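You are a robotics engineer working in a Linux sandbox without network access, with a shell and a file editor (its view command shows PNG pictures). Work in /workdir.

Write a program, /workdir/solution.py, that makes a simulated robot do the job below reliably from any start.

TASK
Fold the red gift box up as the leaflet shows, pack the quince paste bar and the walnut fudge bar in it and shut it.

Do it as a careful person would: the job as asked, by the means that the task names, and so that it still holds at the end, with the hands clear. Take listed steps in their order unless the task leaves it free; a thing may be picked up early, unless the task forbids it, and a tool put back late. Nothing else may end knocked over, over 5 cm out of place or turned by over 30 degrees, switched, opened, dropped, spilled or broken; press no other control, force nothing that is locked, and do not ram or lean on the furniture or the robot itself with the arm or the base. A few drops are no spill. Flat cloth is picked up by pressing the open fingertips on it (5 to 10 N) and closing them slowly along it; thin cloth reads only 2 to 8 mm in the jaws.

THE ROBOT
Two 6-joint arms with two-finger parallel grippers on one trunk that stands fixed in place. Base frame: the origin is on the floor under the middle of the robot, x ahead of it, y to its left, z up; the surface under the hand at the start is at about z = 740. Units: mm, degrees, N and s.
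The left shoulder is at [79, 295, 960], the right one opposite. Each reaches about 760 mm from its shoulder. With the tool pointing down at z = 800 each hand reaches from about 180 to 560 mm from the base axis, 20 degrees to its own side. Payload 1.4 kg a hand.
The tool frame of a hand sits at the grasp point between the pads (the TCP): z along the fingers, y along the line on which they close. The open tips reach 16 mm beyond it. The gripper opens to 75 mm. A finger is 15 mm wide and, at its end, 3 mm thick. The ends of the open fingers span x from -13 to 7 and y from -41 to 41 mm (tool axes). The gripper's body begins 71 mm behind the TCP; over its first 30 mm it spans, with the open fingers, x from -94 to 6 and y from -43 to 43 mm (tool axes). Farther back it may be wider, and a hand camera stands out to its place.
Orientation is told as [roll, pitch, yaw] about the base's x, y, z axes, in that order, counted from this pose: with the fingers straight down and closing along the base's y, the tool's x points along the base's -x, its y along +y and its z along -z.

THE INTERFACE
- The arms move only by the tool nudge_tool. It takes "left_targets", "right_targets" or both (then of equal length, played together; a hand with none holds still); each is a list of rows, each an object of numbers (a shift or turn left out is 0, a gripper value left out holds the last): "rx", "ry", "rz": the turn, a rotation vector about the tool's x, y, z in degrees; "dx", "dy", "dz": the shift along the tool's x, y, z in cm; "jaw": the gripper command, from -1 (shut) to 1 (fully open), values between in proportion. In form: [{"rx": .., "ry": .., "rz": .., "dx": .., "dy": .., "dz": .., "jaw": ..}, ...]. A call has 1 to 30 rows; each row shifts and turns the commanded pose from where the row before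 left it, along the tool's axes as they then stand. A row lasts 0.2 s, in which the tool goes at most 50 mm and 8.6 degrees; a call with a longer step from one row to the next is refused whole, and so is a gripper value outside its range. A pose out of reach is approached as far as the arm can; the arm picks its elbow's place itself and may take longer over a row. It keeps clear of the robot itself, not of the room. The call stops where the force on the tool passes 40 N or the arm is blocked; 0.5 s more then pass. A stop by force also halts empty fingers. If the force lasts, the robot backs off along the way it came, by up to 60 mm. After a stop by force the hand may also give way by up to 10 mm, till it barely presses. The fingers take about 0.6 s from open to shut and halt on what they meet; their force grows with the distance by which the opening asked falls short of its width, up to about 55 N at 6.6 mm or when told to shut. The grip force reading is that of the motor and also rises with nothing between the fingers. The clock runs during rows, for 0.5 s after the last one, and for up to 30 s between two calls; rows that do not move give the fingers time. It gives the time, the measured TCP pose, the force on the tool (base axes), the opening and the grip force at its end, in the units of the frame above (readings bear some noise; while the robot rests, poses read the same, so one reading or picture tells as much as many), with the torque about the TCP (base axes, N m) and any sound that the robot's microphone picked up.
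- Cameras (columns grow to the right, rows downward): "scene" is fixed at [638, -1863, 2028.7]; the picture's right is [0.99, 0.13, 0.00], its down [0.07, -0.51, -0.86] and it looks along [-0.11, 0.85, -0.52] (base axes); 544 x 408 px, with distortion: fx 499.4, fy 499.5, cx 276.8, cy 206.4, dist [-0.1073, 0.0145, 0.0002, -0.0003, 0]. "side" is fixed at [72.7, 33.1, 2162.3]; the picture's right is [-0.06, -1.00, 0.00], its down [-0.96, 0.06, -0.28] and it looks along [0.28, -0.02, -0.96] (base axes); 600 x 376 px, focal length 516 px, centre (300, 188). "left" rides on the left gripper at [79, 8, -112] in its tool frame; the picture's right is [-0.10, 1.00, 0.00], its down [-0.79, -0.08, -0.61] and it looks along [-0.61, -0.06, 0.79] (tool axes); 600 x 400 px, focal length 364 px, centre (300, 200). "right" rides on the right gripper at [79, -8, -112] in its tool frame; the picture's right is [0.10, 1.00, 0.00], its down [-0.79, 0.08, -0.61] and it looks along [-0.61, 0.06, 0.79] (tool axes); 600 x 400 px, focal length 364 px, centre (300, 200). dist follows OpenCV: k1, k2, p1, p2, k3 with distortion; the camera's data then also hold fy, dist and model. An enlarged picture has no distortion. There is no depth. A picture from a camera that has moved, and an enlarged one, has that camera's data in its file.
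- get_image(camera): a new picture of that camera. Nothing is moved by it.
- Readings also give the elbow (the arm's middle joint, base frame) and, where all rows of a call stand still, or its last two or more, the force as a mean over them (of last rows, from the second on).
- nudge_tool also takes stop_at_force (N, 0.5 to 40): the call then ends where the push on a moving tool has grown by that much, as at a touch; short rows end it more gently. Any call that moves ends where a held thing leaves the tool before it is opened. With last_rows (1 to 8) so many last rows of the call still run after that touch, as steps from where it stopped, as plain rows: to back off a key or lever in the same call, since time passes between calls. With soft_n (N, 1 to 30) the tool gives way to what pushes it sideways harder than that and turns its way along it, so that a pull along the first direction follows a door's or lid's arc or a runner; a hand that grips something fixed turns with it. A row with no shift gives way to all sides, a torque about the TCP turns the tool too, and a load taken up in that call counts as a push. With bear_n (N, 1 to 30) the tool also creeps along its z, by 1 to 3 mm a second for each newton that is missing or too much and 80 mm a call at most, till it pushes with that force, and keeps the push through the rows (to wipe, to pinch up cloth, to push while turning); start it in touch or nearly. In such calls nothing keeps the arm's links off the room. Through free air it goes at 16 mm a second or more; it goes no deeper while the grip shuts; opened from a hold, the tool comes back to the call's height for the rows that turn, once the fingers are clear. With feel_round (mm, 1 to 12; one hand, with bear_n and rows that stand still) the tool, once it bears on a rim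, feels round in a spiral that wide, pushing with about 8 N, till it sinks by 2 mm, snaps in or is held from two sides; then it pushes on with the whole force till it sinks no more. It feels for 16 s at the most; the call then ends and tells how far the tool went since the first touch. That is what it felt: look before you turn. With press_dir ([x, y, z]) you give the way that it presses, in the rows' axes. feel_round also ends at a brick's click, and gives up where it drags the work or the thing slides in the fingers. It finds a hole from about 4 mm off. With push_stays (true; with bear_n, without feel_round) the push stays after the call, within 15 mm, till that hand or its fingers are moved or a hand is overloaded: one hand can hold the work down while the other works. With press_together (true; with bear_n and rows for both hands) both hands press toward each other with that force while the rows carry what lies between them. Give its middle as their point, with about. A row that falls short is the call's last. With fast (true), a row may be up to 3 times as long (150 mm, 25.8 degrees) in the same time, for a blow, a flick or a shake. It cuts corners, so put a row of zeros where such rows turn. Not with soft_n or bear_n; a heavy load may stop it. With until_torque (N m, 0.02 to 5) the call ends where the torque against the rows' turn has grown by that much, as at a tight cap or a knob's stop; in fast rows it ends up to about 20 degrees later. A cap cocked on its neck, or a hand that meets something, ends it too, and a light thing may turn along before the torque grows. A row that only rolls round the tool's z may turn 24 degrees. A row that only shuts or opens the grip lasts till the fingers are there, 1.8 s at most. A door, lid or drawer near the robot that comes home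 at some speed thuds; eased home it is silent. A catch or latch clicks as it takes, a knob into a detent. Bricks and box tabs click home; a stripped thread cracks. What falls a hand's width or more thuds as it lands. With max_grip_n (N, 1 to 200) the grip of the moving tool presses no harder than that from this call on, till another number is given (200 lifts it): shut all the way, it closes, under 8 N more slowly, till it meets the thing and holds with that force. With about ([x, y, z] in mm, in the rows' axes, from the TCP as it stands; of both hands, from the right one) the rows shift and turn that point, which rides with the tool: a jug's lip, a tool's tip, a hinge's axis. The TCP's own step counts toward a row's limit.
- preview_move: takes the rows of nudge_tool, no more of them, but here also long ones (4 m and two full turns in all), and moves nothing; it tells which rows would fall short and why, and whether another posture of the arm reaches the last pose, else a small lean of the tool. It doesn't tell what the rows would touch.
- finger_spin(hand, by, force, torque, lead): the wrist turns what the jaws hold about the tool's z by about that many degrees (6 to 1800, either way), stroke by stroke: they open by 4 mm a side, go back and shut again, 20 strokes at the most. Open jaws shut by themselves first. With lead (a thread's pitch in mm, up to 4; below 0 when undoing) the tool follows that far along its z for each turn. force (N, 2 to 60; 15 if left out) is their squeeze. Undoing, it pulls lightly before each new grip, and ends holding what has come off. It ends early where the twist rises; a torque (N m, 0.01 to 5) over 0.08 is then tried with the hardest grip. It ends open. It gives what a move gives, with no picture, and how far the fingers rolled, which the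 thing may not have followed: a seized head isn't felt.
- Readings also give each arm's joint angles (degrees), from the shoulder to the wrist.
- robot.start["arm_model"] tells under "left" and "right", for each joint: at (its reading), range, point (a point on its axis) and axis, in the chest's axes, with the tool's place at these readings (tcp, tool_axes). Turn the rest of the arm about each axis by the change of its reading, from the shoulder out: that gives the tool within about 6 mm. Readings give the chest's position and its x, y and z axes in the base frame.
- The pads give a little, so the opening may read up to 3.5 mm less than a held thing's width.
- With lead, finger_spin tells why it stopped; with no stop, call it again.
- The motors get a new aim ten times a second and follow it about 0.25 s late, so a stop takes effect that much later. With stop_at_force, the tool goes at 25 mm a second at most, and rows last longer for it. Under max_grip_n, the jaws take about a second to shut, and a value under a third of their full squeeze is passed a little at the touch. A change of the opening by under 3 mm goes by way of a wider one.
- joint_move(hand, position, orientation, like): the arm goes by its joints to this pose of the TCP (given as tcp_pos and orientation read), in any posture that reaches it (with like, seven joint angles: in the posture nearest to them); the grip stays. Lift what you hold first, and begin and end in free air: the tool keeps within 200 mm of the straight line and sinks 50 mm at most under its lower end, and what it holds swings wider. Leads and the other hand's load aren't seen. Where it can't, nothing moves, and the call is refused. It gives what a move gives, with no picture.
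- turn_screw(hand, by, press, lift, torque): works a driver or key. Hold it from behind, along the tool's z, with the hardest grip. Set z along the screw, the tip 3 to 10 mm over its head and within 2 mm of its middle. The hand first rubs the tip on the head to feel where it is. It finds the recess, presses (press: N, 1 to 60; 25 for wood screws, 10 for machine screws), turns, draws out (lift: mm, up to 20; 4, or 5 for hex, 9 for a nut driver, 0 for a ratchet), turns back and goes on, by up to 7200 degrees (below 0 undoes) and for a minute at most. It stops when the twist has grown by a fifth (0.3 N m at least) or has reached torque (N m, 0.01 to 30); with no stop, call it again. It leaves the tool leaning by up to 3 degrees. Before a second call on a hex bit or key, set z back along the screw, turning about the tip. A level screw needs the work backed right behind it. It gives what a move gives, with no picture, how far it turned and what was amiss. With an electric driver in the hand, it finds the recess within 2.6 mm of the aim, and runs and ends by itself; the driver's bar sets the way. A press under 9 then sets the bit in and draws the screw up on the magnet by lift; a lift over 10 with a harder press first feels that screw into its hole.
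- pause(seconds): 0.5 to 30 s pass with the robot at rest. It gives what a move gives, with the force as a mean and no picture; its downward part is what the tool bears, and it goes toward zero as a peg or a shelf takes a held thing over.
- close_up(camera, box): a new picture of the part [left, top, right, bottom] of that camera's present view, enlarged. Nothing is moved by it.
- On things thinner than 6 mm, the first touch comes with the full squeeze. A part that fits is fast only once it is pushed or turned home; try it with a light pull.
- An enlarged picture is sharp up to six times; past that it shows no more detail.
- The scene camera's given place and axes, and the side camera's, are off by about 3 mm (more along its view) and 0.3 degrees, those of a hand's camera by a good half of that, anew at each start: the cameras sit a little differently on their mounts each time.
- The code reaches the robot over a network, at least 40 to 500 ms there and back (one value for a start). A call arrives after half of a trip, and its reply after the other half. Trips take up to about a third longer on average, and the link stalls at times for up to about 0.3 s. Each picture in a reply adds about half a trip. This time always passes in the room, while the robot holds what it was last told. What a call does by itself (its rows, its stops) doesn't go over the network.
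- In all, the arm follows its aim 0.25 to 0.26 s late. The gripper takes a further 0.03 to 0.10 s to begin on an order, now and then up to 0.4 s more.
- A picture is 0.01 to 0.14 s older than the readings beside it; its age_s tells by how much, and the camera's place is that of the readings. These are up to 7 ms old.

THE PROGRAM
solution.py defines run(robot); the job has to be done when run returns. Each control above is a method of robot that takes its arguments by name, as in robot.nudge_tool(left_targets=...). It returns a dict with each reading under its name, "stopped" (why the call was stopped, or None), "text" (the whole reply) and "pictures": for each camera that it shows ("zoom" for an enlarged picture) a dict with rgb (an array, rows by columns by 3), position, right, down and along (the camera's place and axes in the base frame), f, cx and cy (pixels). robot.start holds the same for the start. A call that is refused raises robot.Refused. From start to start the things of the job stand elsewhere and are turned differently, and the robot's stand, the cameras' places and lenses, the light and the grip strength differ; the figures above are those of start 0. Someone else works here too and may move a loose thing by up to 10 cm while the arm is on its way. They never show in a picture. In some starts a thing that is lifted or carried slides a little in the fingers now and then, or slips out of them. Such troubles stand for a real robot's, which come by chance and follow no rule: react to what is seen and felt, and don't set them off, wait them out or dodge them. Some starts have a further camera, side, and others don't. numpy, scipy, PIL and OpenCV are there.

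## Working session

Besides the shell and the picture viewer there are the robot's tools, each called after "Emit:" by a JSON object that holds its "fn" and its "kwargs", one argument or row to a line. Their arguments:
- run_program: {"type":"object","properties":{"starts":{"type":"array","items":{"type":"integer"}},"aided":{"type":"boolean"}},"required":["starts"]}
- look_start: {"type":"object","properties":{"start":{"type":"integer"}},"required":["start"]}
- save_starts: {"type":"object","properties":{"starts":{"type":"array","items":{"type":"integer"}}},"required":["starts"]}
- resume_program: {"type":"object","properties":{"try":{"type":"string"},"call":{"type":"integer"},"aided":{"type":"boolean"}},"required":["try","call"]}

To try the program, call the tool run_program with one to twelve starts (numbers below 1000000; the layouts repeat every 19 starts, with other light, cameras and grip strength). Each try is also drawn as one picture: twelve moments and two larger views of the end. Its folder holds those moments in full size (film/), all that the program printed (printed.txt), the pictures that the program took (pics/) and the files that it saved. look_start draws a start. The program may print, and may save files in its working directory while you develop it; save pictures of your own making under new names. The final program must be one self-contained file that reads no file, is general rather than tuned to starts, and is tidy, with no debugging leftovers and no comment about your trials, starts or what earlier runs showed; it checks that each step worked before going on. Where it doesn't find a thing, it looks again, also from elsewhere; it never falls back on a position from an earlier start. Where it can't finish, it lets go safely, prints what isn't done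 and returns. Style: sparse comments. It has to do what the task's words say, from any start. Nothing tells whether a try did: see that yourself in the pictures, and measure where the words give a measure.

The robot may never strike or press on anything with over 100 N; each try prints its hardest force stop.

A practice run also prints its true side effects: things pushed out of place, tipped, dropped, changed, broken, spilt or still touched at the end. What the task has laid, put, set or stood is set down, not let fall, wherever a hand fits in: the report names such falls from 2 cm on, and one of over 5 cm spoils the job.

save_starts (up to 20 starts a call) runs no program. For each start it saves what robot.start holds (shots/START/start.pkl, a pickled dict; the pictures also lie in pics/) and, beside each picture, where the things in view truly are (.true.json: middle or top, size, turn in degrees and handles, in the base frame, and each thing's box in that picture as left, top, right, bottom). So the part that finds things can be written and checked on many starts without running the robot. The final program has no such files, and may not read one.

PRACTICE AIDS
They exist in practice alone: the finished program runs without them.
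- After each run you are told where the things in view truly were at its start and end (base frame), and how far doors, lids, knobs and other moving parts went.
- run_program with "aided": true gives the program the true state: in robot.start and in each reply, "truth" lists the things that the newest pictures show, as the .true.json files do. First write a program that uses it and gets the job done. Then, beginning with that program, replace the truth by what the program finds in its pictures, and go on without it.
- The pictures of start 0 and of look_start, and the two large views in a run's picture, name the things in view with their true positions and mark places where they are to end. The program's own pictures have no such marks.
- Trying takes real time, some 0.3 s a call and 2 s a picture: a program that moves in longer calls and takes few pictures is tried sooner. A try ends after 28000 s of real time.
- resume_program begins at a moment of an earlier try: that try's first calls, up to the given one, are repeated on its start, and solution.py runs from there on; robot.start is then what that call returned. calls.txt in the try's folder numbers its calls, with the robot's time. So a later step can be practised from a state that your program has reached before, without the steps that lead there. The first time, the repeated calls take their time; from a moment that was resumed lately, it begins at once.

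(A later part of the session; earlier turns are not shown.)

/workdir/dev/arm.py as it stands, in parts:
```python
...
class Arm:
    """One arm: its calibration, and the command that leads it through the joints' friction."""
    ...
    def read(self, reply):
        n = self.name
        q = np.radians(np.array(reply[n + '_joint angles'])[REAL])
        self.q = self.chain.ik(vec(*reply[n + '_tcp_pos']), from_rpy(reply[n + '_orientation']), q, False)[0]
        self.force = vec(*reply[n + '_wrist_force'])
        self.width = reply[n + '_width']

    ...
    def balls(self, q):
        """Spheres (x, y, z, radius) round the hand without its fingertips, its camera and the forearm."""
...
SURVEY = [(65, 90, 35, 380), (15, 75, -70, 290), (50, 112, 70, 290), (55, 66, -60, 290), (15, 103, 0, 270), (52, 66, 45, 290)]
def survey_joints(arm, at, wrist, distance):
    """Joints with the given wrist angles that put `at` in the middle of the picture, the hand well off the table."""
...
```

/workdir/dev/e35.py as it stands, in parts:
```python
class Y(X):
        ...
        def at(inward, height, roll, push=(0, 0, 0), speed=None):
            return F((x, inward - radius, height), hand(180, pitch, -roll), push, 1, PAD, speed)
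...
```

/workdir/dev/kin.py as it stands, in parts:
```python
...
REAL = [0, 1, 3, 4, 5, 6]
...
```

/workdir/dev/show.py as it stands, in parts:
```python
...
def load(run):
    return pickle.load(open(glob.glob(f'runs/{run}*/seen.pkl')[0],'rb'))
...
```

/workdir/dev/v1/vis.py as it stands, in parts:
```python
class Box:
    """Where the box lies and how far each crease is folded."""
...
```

```bash
cd /workdir; grep -E "^(c[0-9]|pin|slide|see)" runs/082_start25/printed.txt | head -22 | cut -c1-170; python3 - <<'P'
import pickle,numpy as np
L=pickle.load(open('runs/080_start25/log.pkl','rb'))
for n in (122,):
    name,k,r=L[n]
    for row in k['left_targets']: print({a:round(b,2) for a,b in row.items()})
P
```

```text
slide l 30 tip (-146 -63 2) err (0 -2 -5) F (1 -1 8) w0.0 |  box 448,165,741 -122 0
slide r 30 tip (145 59 1) err (2 7 -4) F (1 -1 6) w0.0 |  box 448,165,741 -122 0
slide l 31 tip (-136 -58 2) err (1 -5 -5) F (-2 2 3) w0.0 |  box 426,1,742 -92 0
slide r 31 tip (140 70 -3) err (-4 1 0) F (2 -6 3) w0.0 |  box 426,1,742 -92 0
slide l 32 tip (-152 -68 82) err (0 2 -2) F (0 -1 -3) w0.0 |  box 424,1,742 -91 0
slide r 32 tip (154 74 79) err (0 4 1) F (0 -2 -2) w0.0 |  box 424,1,742 -91 0
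see 35  box 424,1,742 -91 0
pin r 38 tip (36 -16 -3) err (-2 3 2) F (4 -4 24) w0.0 |  box 424,1,741 -91 0
c0 [-4.  -9.1  6.5] roll 9.4 l 41 tip (-233 -4 6) err (-1 -1 4) F (1 1 1) w74.8 |  box 424,1,741 -91 0
c1 [-4.5 -9.1 -1.7] roll 9.5 l 42 tip (-233 -4 -2) err (-1 -1 -1) F (1 -2 11) w74.7 |  box 424,1,741 -91 0
c2 [-4.4 -6.  -1.6] roll 7.4 l 43 tip (-230 -4 -2) err (8 -1 -1) F (-7 -5 7) w74.8 |  box 424,1,741 -91 0
c3 [-4.9  3.1 -1. ] roll 8.6 l 44 tip (-221 -5 -1) err (0 0 -2) F (-8 -4 6) w74.8 |  box 424,1,741 -91 0
c4 [-5.2  4.5 -0. ] roll 10.4 l 45 tip (-219 -5 0) err (-1 0 -2) F (-5 2 4) w74.8 |  box 424,1,741 -91 0
c5 [-5.1  5.   2.3] roll 13.7 l 46 tip (-219 -5 2) err (-2 0 1) F (-6 5 -1) w74.8 | outerL=0.8 box 424,1,741 -91 0
c6 [-5.5  4.8  7.5] roll 18.5 l 47 tip (-219 -5 8) err (-2 0 1) F (-5 3 -2) w74.8 | outerL=2.7 topL=0.7 box 424,1,741 -91 0
c7 [-3.9  6.4 23.2] roll 18.8 l 48 tip (-217 -4 23) err (-1 -1 -3) F (-6 0 -1) w74.8 | outerL=2.7 topL=7 innerL=7 box 424,1,741 -91 0
c8 [-4.2 11.5 34.6] roll 19.2 l 49 tip (-212 -4 35) err (-5 -1 -5) F (-8 -1 -1) w74.8 | outerL=2.0 topL=14 innerL=14 box 424,1,741 -91 0
c9 [-5.8 18.6 45.1] roll 19.8 l 50 tip (-205 -6 45) err (-10 1 -4) F (-4 0 -2) w74.8 | outerL=8 topL=17 innerL=14 box 424,1,741 -91 0
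c10 [-7.5 26.1 55.8] roll 20.9 l 51 tip (-198 -7 56) err (-15 2 -4) F (-3 0 -2) w74.8 | outerL=14 topL=17 innerL=13 box 424,1,741 -91 0
pin l 56 tip (-35 -15 -2) err (0 2 1) F (-2 -5 26) w0.0 | topL=4 innerL=0.7 box 424,1,741 -91 0
c0 [-5.1 -7.1  6.7] roll 9.4 r 59 tip (231 -5 7) err (3 0 3) F (0 1 1) w74.5 | topL=4 innerL=0.7 box 424,1,741 -91 0
c1 [-8.  -7.9 -3.6] roll 9.5 r 60 tip (232 -8 -4) err (2 3 1) F (0 -2 12) w74.4 | topL=4 innerL=0.7 box 424,1,741 -91 0
{'dx': 0.12, 'dy': -0.53, 'dz': 1.95, 'rx': 3.65, 'ry': -1.78, 'rz': -0.21, 'jaw': 1.0}
{'dx': 0.91, 'dy': 0.43, 'dz': 1.64, 'rx': 0.59, 'ry': -0.04, 'rz': -0.26, 'jaw': 1.0}
{'dx': 0.92, 'dy': 0.45, 'dz': 1.64, 'rx': 0.59, 'ry': -0.02, 'rz': -0.26, 'jaw': 1.0}
{'dx': 1.35, 'dy': 0.5, 'dz': 0.43, 'rx': -1.0, 'ry': 2.25, 'rz': -0.34, 'jaw': 1.0}
{'dx': 0.74, 'dy': 0.27, 'dz': 0.67, 'rx': -0.17, 'ry': 0.72, 'rz': -0.14, 'jaw': 1.0}
{'dx': -0.3, 'dy': -1.51, 'dz': 0.01, 'rx': 0.45, 'ry': 0.14, 'rz': -1.53, 'jaw': 1.0}
{'dx': -0.71, 'dy': -1.06, 'dz': 0.04, 'rx': 0.91, 'ry': -0.62, 'rz': 0.01, 'jaw': 1.0}
{'dx': 0.26, 'dy': -1.01, 'dz': 0.02, 'rx': 1.36, 'ry': 0.73, 'rz': -0.13, 'jaw': 1.0}
{'dx': -0.05, 'dy': -1.92, 'dz': -0.21, 'rx': 4.17, 'ry': 0.47, 'rz': 0.18, 'jaw': 1.0}
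{'dx': -0.42, 'dy': -0.37, 'dz': -0.75, 'rx': 3.78, 'ry': -0.99, 'rz': -0.36, 'jaw': 1.0}
{'dx': -0.1, 'dy': -0.12, 'dz': -0.62, 'rx': 1.06, 'ry': -0.51, 'rz': 0.06, 'jaw': 1.0}
{'dx': -0.36, 'dy': -0.56, 'dz': -1.18, 'rx': 5.5, 'ry': 0.07, 'rz': -0.43, 'jaw': 1.0}
{'dx': -0.38, 'dy': -0.15, 'dz': -0.99, 'rx': 3.63, 'ry': -0.32, 'rz': -0.73, 'jaw': 1.0}
{'dx': -0.61, 'dy': -0.6, 'dz': -0.76, 'rx': -3.59, 'ry': 1.01, 'rz': -1.68, 'jaw': 1.0}
{'dx': -0.26, 'dy': -0.71, 'dz': -0.71, 'rx': -0.61, 'ry': -0.02, 'rz': -0.53, 'jaw': 1.0}
{'dx': -0.35, 'dy': -0.5, 'dz': -0.77, 'rx': -0.71, 'ry': -0.17, 'rz': -0.03, 'jaw': 1.0}
{'dx': -0.29, 'dy': -0.67, 'dz': -0.79, 'rx': -0.1, 'ry': 0.07, 'rz': -0.03, 'jaw': 1.0}
{'dx': -0.42, 'dy': -0.09, 'dz': 0.16, 'rx': 0.5, 'ry': -1.05, 'rz': 0.62, 'jaw': 1.0}
```

```bash
cd /workdir; for f in runs/07[5-9]*/printed.txt runs/080*/printed.txt; do echo $f; grep -E "^(slide)" $f | head -4| cut -c1-120; done; sed -n '/^slide/,$p' runs/080_start21/printed.txt | cut -c1-140 | head -40
```

```text
runs/075_start0/printed.txt
slide l 38 tip (-2 -121 0) err (1 0 -3) F (-2 0 8) w0.0 |  box 435,115,741 162 0
slide r 38 tip (91 229 -4) err (-3 -1 1) F (1 -2 7) w0.2 |  box 435,115,741 162 0
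slide l 39 tip (4 -113 1) err (16 4 -4) F (-8 1 2) w0.0 |  box 435,32,742 -174 0
slide r 39 tip (82 233 -4) err (-2 -9 1) F (4 0 1) w0.2 |  box 435,32,742 -174 0
runs/075_start14/printed.txt
slide l 50 tip (-115 129 1) err (0 -1 -4) F (1 3 8) w0.5 |  box 474,206,741 -67 0
slide r 50 tip (144 -70 -2) err (2 4 -1) F (1 0 7) w0.0 |  box 474,206,741 -67 0
slide l 52 tip (-88 121 0) err (-4 0 -3) F (1 3 2) w0.5 |  box 434,-29,742 -13 0
slide r 52 tip (167 -54 2) err (-5 5 -5) F (2 3 4) w0.0 |  box 434,-29,742 -13 0
runs/076_start0/printed.txt
runs/077_start0/printed.txt
runs/078_start0/printed.txt
runs/079_start0/printed.txt
runs/080_start14/printed.txt
slide l 65 tip (-115 129 1) err (0 -1 -4) F (1 0 7) w0.0 |  box 474,206,741 -67 0
slide r 65 tip (144 -69 -2) err (2 3 -1) F (0 -2 6) w0.0 |  box 474,206,741 -67 0
slide l 67 tip (-89 121 0) err (-4 0 -3) F (-2 3 1) w0.0 | wingL=1.6 box 439,-28,742 -11 0
slide r 67 tip (156 -60 1) err (0 3 -4) F (1 2 4) w0.0 | wingL=1.6 box 439,-28,742 -11 0
runs/080_start21/printed.txt
slide l 39 tip (1 -121 -2) err (-1 0 -1) F (1 0 6) w0.0 |  box 497,45,741 -157 0
slide r 39 tip (88 228 -1) err (0 0 -2) F (2 1 6) w0.1 |  box 497,45,741 -157 0
slide l 40 tip (14 -120 0) err (28 -7 -3) F (-7 4 5) w0.0 |  box 494,40,742 -156 0
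slide r 40 tip (168 184 0) err (34 -12 -3) F (-7 3 2) w0.1 |  box 494,40,742 -156 0
runs/080_start25/printed.txt
slide l 39 tip (-145 -66 -1) err (-2 0 -2) F (1 -1 7) w0.2 |  box 448,165,741 -122 0
slide r 39 tip (115 125 0) err (0 3 -3) F (2 0 6) w0.0 |  box 448,165,741 -122 0
slide l 40 tip (-139 -55 5) err (9 4 -8) F (-5 1 4) w0.2 |  box 434,37,742 -168 0
slide r 40 tip (95 121 -1) err (26 2 -2) F (-6 -1 2) w0.0 |  box 434,37,742 -168 0
runs/080_start26/printed.txt
slide l 40 tip (146 -66 -2) err (0 0 -1) F (-2 -3 6) w0.0 |  box 501,67,741 128 0
slide r 40 tip (-87 227 -1) err (-1 0 -2) F (1 -2 9) w0.0 |  box 501,67,741 128 0
slide l 41 tip (141 -61 -3) err (-6 -4 0) F (2 -2 -1) w0.0 | outerR=-1.9 fearR=-1.1 front=0.6 box 418,20,742 179 0
slide r 41 tip (-85 218 -1) err (-10 -11 -2) F (10 1 4) w0.0 | outerR=-1.9 fearR=-1.1 front=0.6 box 418,20,742 179 0
runs/080_start27/printed.txt
slide l 30 tip (146 -62 -2) err (0 -5 -1) F (-3 -1 7) w0.0 |  box 459,-5,741 138 0
slide r 30 tip (-88 228 0) err (0 -1 -3) F (0 1 9) w0.0 |  box 459,-5,741 138 0
slide l 31 tip (140 -64 -2) err (-9 -2 -1) F (2 -4 2) w0.0 |  box 411,2,742 -178 0
slide r 31 tip (-97 211 1) err (-30 -32 -4) F (0 4 5) w0.0 |  box 411,2,742 -178 0
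runs/080_start37/printed.txt
slide l 39 tip (1 -121 -2) err (-1 0 -1) F (1 0 6) w0.0 |  box 497,45,741 -157 0
slide r 39 tip (88 228 -1) err (0 0 -2) F (2 1 6) w0.1 |  box 497,45,741 -157 0
slide l 40 tip (14 -120 0) err (28 -7 -3) F (-7 4 5) w0.0 |  box 494,40,742 -156 0
slide r 40 tip (168 184 0) err (34 -12 -3) F (-7 3 2) w0.1 |  box 494,40,742 -156 0
slide l 41 tip (29 -150 81) err (0 5 -1) F (1 0 -2) w0.0 |  box 492,38,742 -155 0
slide r 41 tip (214 185 80) err (-3 -2 0) F (2 -1 -3) w0.1 |  box 492,38,742 -155 0
see 44  box 492,38,742 -155 0
slide l 46 tip (-2 -124 1) err (2 3 -4) F (-1 0 8) w0.0 |  box 492,38,742 -155 0
slide r 46 tip (89 228 -1) err (-1 0 -2) F (-1 -1 7) w0.0 |  box 492,38,742 -155 0
slide l 47 tip (11 -117 0) err (27 -9 -3) F (-7 4 2) w0.0 |  box 490,40,742 -156 0
slide r 47 tip (164 186 0) err (34 -12 -3) F (-7 3 2) w0.0 |  box 490,40,742 -156 0
slide l 48 tip (24 -146 82) err (1 4 -2) F (1 -1 -1) w0.0 |  box 488,39,742 -155 0
slide r 48 tip (211 189 81) err (-3 -3 -1) F (1 0 0) w0.0 |  box 488,39,742 -155 0
see 51  box 488,39,742 -155 0
slide l 53 tip (-3 -123 1) err (3 2 -4) F (0 -1 7) w0.0 |  box 488,39,742 -155 0
slide r 53 tip (89 227 -1) err (-1 1 -2) F (2 -2 7) w0.0 |  box 488,39,742 -155 0
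slide l 54 tip (10 -116 0) err (24 -8 -3) F (-8 4 4) w0.0 |  box 485,40,742 -156 0
slide r 54 tip (159 188 0) err (35 -12 -3) F (-6 3 3) w0.0 |  box 485,40,742 -156 0
slide l 55 tip (19 -144 82) err (2 4 -2) F (2 -1 -2) w0.0 |  box 483,39,742 -155 0
slide r 55 tip (205 191 82) err (-2 -2 -2) F (2 -1 -1) w0.0 |  box 483,39,742 -155 0
see 58  box 483,39,742 -155 0
slide l 60 tip (-1 -123 -2) err (1 2 -1) F (0 -1 7) w0.0 |  box 483,39,742 -155 0
slide r 60 tip (87 227 -1) err (0 1 -2) F (0 -1 6) w0.1 |  box 483,39,742 -155 0
slide l 61 tip (5 -120 0) err (27 -2 -3) F (-8 2 4) w0.0 |  box 483,41,742 -156 0
slide r 61 tip (158 191 0) err (35 -13 -3) F (-8 3 3) w0.1 |  box 483,41,742 -156 0
slide l 62 tip (22 -142 81) err (2 4 -1) F (1 0 -2) w0.0 |  box 483,41,742 -156 0
slide r 62 tip (205 197 80) err (-4 -3 0) F (1 0 -2) w0.1 |  box 483,41,742 -156 0
see 65  box 483,41,742 -156 0
slide l 67 tip (-3 -122 1) err (3 2 -4) F (-2 1 6) w0.0 |  box 483,41,742 -156 0
slide r 67 tip (87 228 -1) err (0 0 -2) F (0 -1 6) w0.0 |  box 483,41,742 -156 0
slide l 68 tip (7 -118 0) err (23 -3 -3) F (-7 2 4) w0.0 |  box 481,41,742 -156 0
slide r 68 tip (158 191 0) err (33 -12 -3) F (-6 3 2) w0.0 |  box 481,41,742 -156 0
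slide l 69 tip (20 -140 81) err (1 3 -1) F (0 0 -2) w0.0 |  box 480,41,742 -156 0
slide r 69 tip (202 198 80) err (-3 -3 0) F (1 -1 -2) w0.0 |  box 480,41,742 -156 0
see 72  box 480,41,742 -156 0
== NOT DONE the blank is not in place
real time 227.8 calls 72
```

```bash
cd /workdir; sed -n '3,/MARK room/p' runs/080_start14/printed.txt | cut -c1-140; sed -n '3,/MARK room/p' runs/075_start14/printed.txt | cut -c1-140; python3 - <<'P'
import pickle,glob,numpy as np
for f in sorted(glob.glob('runs/0[7-8]*/log.pkl')):
    L=pickle.load(open(f,'rb')); last={}
    for i,(name,k,r) in enumerate(L):
        for t in r.get('truth',[]):
            if 'bar' in t['name'] or t['name']=='red gift box':
                c=np.array(t['centre'])
                if t['name'] in last and np.linalg.norm(c-last[t['name']][0])>12 and 'bar' in t['name']:
                    d=min(np.linalg.norm(np.array(r[h+'_tcp_pos'])-c) for h in('left','right')) if 'left_tcp_pos' in r else -1
                    if int(f[5:8])>=75: print(f[5:16],t['name'][:6],last[t['name']][1],'->',i,last[t['name']][0],c,t['yaw'],'hand %.0f'%d)
                last[t['name']]=c,i
P
```

```text
MARK cal 28 t 61.6 real 90
bar quince paste bar [515.0, 434.0, 749.0] -116.0
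over bar l 31 tip (-194 127 32) err (0 0 0) F (0 -1 2) w74.8 |  box 474,206,741 -67 0
gripped l 33 tip (-189 132 11) err (-5 -5 -1) F (1 -1 1) w0.2 |  box 474,206,741 -67 0
Starting over: the quince paste bar is not in the fingers
see 42  box 474,206,741 -67 0
bar quince paste bar [557.0, 474.0, 749.0] -126.0
bar quince paste bar [557.0, 474.0, 749.0] -126.0
over bar l 47 tip (-214 180 31) err (0 1 1) F (1 0 2) w75.4 |  box 474,206,741 -67 0
gripped l 49 tip (-214 183 10) err (0 -2 0) F (0 -2 4) w51.8 |  box 474,206,741 -67 0
down l 50 tip (-241 127 10) err (-1 4 0) F (1 -4 4) w51.8 |  box 474,206,741 -67 0
bar quince paste bar [496.0, 477.0, 749.0] -158.0
bar walnut fudge bar [407.0, -271.0, 749.0] 98.0
over bar r 57 tip (411 -256 30) err (2 8 2) F (-1 2 -2) w75.1 |  box 474,206,741 -67 0
gripped r 59 tip (413 -250 11) err (0 2 -1) F (0 -1 4) w51.2 |  box 474,206,741 -67 0
down r 60 tip (549 -306 12) err (2 2 -2) F (0 -1 8) w51.2 |  box 474,206,741 -67 0
bar walnut fudge bar [409.0, -416.0, 749.0] 162.0
MARK room 63 t 135.8 real 192
MARK cal 28 t 64.3 real 84
bar quince paste bar [515.0, 434.0, 749.0] -116.0
over bar l 32 tip (-196 123 32) err (2 4 0) F (-2 -6 0) w74.8 |  box 474,206,741 -67 0
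gripped l 34 tip (-195 125 9) err (1 1 1) F (-2 0 4) w52.1 |  box 474,206,741 -67 0
down l 35 tip (-242 129 9) err (0 2 1) F (0 0 4) w52.0 |  box 474,206,741 -67 0
bar quince paste bar [497.0, 478.0, 749.0] -159.0
bar walnut fudge bar [407.0, -271.0, 749.0] 98.0
over bar r 42 tip (413 -248 34) err (0 0 -2) F (-1 -4 1) w75.1 |  box 474,206,741 -67 0
gripped r 44 tip (411 -249 8) err (2 1 2) F (1 0 4) w51.7 |  box 474,206,741 -67 0
down r 45 tip (548 -306 9) err (4 2 1) F (0 1 4) w51.7 |  box 474,206,741 -67 0
bar walnut fudge bar [411.0, -413.0, 749.0] 162.0
MARK room 48 t 110.8 real 131
075_start0/ walnut 32 -> 33 [ 435. -276.  749.] [ 383. -399.  750.] 163.0 hand 25
075_start14 quince 34 -> 35 [512. 435. 749.] [497. 478. 749.] -159.0 hand 15
075_start14 walnut 44 -> 45 [ 405. -271.  749.] [ 411. -413.  750.] 162.0 hand 22
078_start0/ quince 81 -> 82 [453. 444. 749.] [449. 447. 850.] -89.0 hand 18
078_start0/ quince 82 -> 83 [449. 447. 850.] [413. 124. 846.] 89.0 hand 18
078_start0/ quince 83 -> 84 [413. 124. 846.] [434.  -3. 826.] 90.0 hand 19
078_start0/ quince 85 -> 86 [434.  -3. 832.] [437.  -7. 754.] 89.0 hand 19
078_start0/ walnut 97 -> 98 [ 385. -397.  750.] [ 377. -398.  855.] 162.0 hand 26
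078_start0/ walnut 98 -> 99 [ 377. -398.  855.] [ 410. -128.  850.] -89.0 hand 27
078_start0/ walnut 99 -> 100 [ 410. -128.  850.] [433.   1. 822.] -90.0 hand 30
078_start0/ walnut 101 -> 102 [433.   1. 820.] [436.   2. 772.] -89.0 hand 31
080_start14 quince 30 -> 31 [515. 434. 749.] [565. 465. 749.] -116.0 hand 76
080_start14 quince 32 -> 33 [565. 465. 749.] [557. 474. 749.] -126.0 hand 65
080_start14 quince 49 -> 50 [557. 475. 749.] [496. 477. 750.] -158.0 hand 15
080_start14 walnut 59 -> 60 [ 405. -271.  749.] [ 410. -414.  749.] 162.0 hand 24
080_start21 quince 33 -> 34 [515. 238. 749.] [507. 422. 750.] 16.0 hand 17
080_start25 walnut 33 -> 34 [ 501. -163.  749.] [ 491. -422.  750.] 165.0 hand 15
080_start26 walnut 34 -> 35 [ 568. -261.  750.] [ 506. -420.  750.] -16.0 hand 15
082_start25 walnut 30 -> 31 [ 502. -162.  749.] [ 520. -189.  749.] 157.0 hand 53
```

```bash
cd /workdir; grep -n -B3 -A3 -E "Starting over" runs/080_start27/printed.txt | cut -c1-220 | head -40; grep -E "lean" runs/080*/printed.txt | cut -c1-100 | awk -F: '{print $1}' | uniq -c; cat runs/080_start37/printed.txt | cut -c1-250 | head; python3 - <<'P'
import pickle,numpy as np
for s in (14,25,26,27):
    L=pickle.load(open(f'runs/080_start{s}/log.pkl','rb'))
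    for h in('left','right'):
        Q=np.array([r[h+'_joint angles'] for _,_,r in L if h+'_joint angles' in r]); print(s,h,Q.min(0),Q.max(0))
    for i,(n,k,r) in enumerate(L):
        if r.get('stopped'): print(i,r['stopped'][:150])
P
```

```text
48-MARK A 90 t 224.0 real 372
49-pin l 93 tip (-34 -17 -3) err (0 4 2) F (-2 -4 24) w0.0 | back=74 bearL=-14 fearR=-12 outerL=0.6 front=86 fearL=-12 box 428,-7,741 -89 0
50-== lean right 2 [ 529. -186.  810.]
51:Starting over: the right hand cannot reach [ 529. -171.  797.] miss 0 q [ -1. 109. -32.  96.  40.  -1.] low 81
52-see 102 bearR=-14 tuck=-1.1 fearR=-12 outerL=0.5 fearL=-12 box 428,-7,741 -89 0
53-pin l 105 tip (-36 -19 -3) err (1 6 2) F (-2 -5 24) w0.1 | back=74 bearL=-14 fearR=-12 outerL=0.5 front=85 fearL=-12 box 428,-7,741 -89 0
54-== lean right 2 [ 529. -186.  810.]
55:Starting over: the right hand cannot reach [ 529. -171.  797.] miss 0 q [ -1. 109. -32.  96.  40.  -1.] low 81
56-see 114 bearR=-14 tuck=-1.1 fearR=-12 outerL=0.5 fearL=-12 box 427,-7,741 -89 0
57-pin l 117 tip (-33 -18 -3) err (-2 5 2) F (-4 -5 25) w0.0 | back=74 bearL=-14 fearR=-12 outerL=0.5 front=85 fearL=-12 box 427,-7,741 -89 0
58-== lean right 2 [ 528. -186.  810.]
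--
101-under l 174 tip (-194 -8 34) err (-3 3 1) F (-1 0 2) w75.2 | bearR=87 back=85 outerR=0.5 bearL=85 fearR=87 outerL=16 front=86 fearL=95 topL=57 innerL=58 box 436,-1,741 -91 0
102-scoop up l 177 tip (-176 -15 57) err (-37 10 -5) F (-1 -1 -2) w75.2 | bearR=87 back=85 outerR=0.5 bearL=85 fearR=87 outerL=16 front=86 fearL=95 topL=56 innerL=58 box 436,-1,741 -91 0
103-scoop l 178 tip (-234 -8 23) err (0 3 3) F (0 0 1) w75.2 | bearR=87 back=85 outerR=0.5 bearL=85 fearR=87 outerL=16 front=86 fearL=95 topL=56 innerL=58 box 436,-1,741 -91 0
104:Starting over: stopped in row 4 (left hand): the force on the tool passed its limit at 40 N (the readings are from after the stop); the commanded pose is now the measured one
105-see 188 bearR=87 tuck=-0.9 fearR=85 outerL=16 fearL=95 topL=56 innerL=58 box 435,-3,741 -90 0
106-pin r 191 tip (36 -14 0) err (-2 1 -1) F (4 -6 26) w0.0 | bearR=87 back=85 bearL=85 fearR=85 front=84 fearL=95 innerL=58 box 435,-3,741 -90 0
107-see 193 bearR=87 back=85 bearL=85 fearR=85 outerL=16 front=84 fearL=95 box 435,-3,741 -90 0
--
117-scoop up l 210 tip (-177 -16 57) err (-34 9 -5) F (-1 -1 -2) w74.8 | bearR=87 back=85 bearL=85 fearR=85 outerL=18 front=84 fearL=95 topL=56 innerL=58 box 437,-2,741 -90 0
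118-scoop l 211 tip (-235 -9 24) err (3 2 2) F (1 0 2) w74.8 | bearR=87 back=85 bearL=85 fearR=85 outerL=18 front=84 fearL=95 topL=56 innerL=58 box 437,-2,741 -90 0
119-under l 212 tip (-197 -9 35) err (0 2 0) F (0 0 2) w74.8 | bearR=87 back=85 bearL=85 fearR=85 outerL=18 front=84 fearL=95 topL=57 innerL=57 box 437,-2,741 -90 0
120:Starting over: an edge of the blank could not be lifted
121-see 223 bearR=87 tuck=-0.8 bearL=85 fearR=85 outerL=18 fearL=95 topL=57 innerL=57 box 436,-2,741 -90 0
122-== NOT DONE a side wall is not locked
123-real time 1009.2 calls 223
      2 runs/080_start14/printed.txt
      4 runs/080_start27/printed.txt
== no pose left [15, 103, 0]
== NOT DONE right hand out of reach, approached as far as the arm can: row 14 (row 14: the arm would meet the robot's body; short by 11.0 mm and 4.0 degrees)
real time 50.9 calls 18
14 left [-49.8 -12.5   0.   38.8 -55.1  24.6 -81.8] [ 63.5  71.3   0.  138.9  86.2 118.8  70.7]
14 right [-18.7 -19.6   0.   42.5 -60.2  44.5 -71.2] [ 72.8  64.8   0.  149.5  85.  112.4  94.8]
182 stopped in row 4 (left hand): the force on the tool passed its limit at 40 N (the readings are from after the stop); the commanded pose is now the mea
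210 stopped in row 4 (left hand): the force on the tool passed its limit at 40 N (the readings are from after the stop); the commanded pose is now the mea
25 left [-16.8 -16.7   0.   64.2 -62.   20.5 -70.9] [ 44.2  57.2   0.  141.9  76.2 112.4  71.3]
25 right [-19.4 -14.    0.   44.8 -51.   26.  -71.1] [ 72.7  62.9   0.  131.5  80.4 116.4  71.1]
211 stopped in row 4 (left hand): the force on the tool passed its limit at 40 N (the readings are from after the stop); the commanded pose is now the mea
26 left [-39.6 -18.9   0.   78.2 -66.4  24.9 -71. ] [ 51.3  53.7   0.  144.4  84.6 112.6  71.3]
26 right [-27.2 -15.7   0.   27.8 -55.1  28.4 -71. ] [ 65.4  63.1   0.  133.7  87.  122.4  71.2]
220 stopped in row 4 (left hand): the force on the tool passed its limit at 40 N (the readings are from after the stop); the commanded pose is now the mea
27 left [-37.9 -15.1   0.   81.2 -62.1  23.9 -70.9] [ 66.7  56.    0.  142.6  75.2 112.3  71.2]
27 right [ -9.5  -1.9   0.   42.7 -47.8  28.3 -70.9] [ 62.6  65.2   0.  135.2  83.4 119.8  71. ]
179 stopped in row 4 (left hand): the force on the tool passed its limit at 40 N (the readings are from after the stop); the commanded pose is now the mea
```

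```bash
cd /workdir; cat dev/lib.py; cat > dev/t40.py <<'P'
exec(open('dev/lib.py').read())
import pickle
L=pickle.load(open('runs/080_start37/log.pkl','rb')); st=L[0][2]
a=Arm('right',st)
q0=np.radians(np.array(L[-3][2]['right_joint angles'])[REAL]); print(np.degrees(q0), L[-1][2]['right_joint angles'], L[-1][2]['right_tcp_pos'])
b=Box(345,61,-65)
Q=[survey_joints(a,b.at(0,20),w,d) for *w,d in SURVEY]
def cl(q):
    x,_,z,r=a.balls(q).T; d=np.hypot(np.maximum(x-180,0),np.maximum(abs(z-865)-40,0))-r; i=d.argmin(); return int(d[i]),int(i),a.balls(q)[i].round()
for q in Q: print(None if q is None else (np.degrees(q).round(),cl(q)))
Q=[q for q in Q if q is not None]
for p,q in zip(Q,Q[1:]): print([cl(p+(q-p)*s)[0] for s in np.linspace(0,1,11)])
print(cl(np.radians(np.array(L[-1][2]['right_joint angles'])[REAL])))
P
python3 dev/t40.py
```

```text
import sys,pickle,json,glob,time
sys.path.insert(0,'/workdir/dev'); import sheet
for _f in ('kin','boxm','vis','arm','plan','geo'): exec(compile(open(f'/workdir/dev/{_f}.py').read(),_f,'exec'))
np.set_printoptions(precision=1,suppress=True,linewidth=170)
def shot(s):
    st=pickle.load(open(f'/workdir/shots/{s}/start.pkl','rb'))
    return st,{t['name']:t for f in glob.glob(f'/workdir/shots/{s}/pics/*.true.json') for t in json.load(open(f))['things']}
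def overlay(view,box,shift=None):
    im=view.rgb.copy()
    for n,(R,t) in box.panels().items():
        x=view.project(np.array([(u,v,CARD/2) for u,v in PANELS[n][3]])@R.T+t,shift)
        cv2.polylines(im,[np.int32(np.clip(x-.5,-2e4,2e4)*8)],True,(0,255,0),1,cv2.LINE_AA,3)
    return im
[ 32.1  17.9 124.1  14.2  74.6 -71.2] [71.9, 24.4, 0.0, 104.8, 47.3, 109.3, 59.2] [186.6, 25.9, 847.4]
(array([56., 21., 92., 65., 90., 35.]), (96, 8, array([ 216.,   22., 1007.,   12.])))
(array([ 32.,  18., 123.,  15.,  75., -70.]), (122, 2, array([313., -59., 920.,  12.])))
(array([ 77.,  25., 102.,  50., 112.,  70.]), (2, 12, array([ 52.,  41., 928.,  20.])))
(array([ 27.,  40.,  87.,  55.,  66., -60.]), (189, 8, array([ 381., -113.,  910.,   12.])))
None
(array([40., 35., 90., 52., 66., 45.]), (86, 12, array([244., -14., 991.,  20.])))
[96, 89, 79, 68, 66, 75, 92, 108, 120, 123, 122]
[122, 116, 102, 78, 42, 10, 3, 5, 4, 5, 2]
[2, 8, 7, 18, 29, 42, 70, 103, 138, 164, 189]
[189, 178, 163, 142, 122, 106, 94, 86, 83, 83, 86]
(3, 12, array([ 77.,  14., 928.,  20.]))
```

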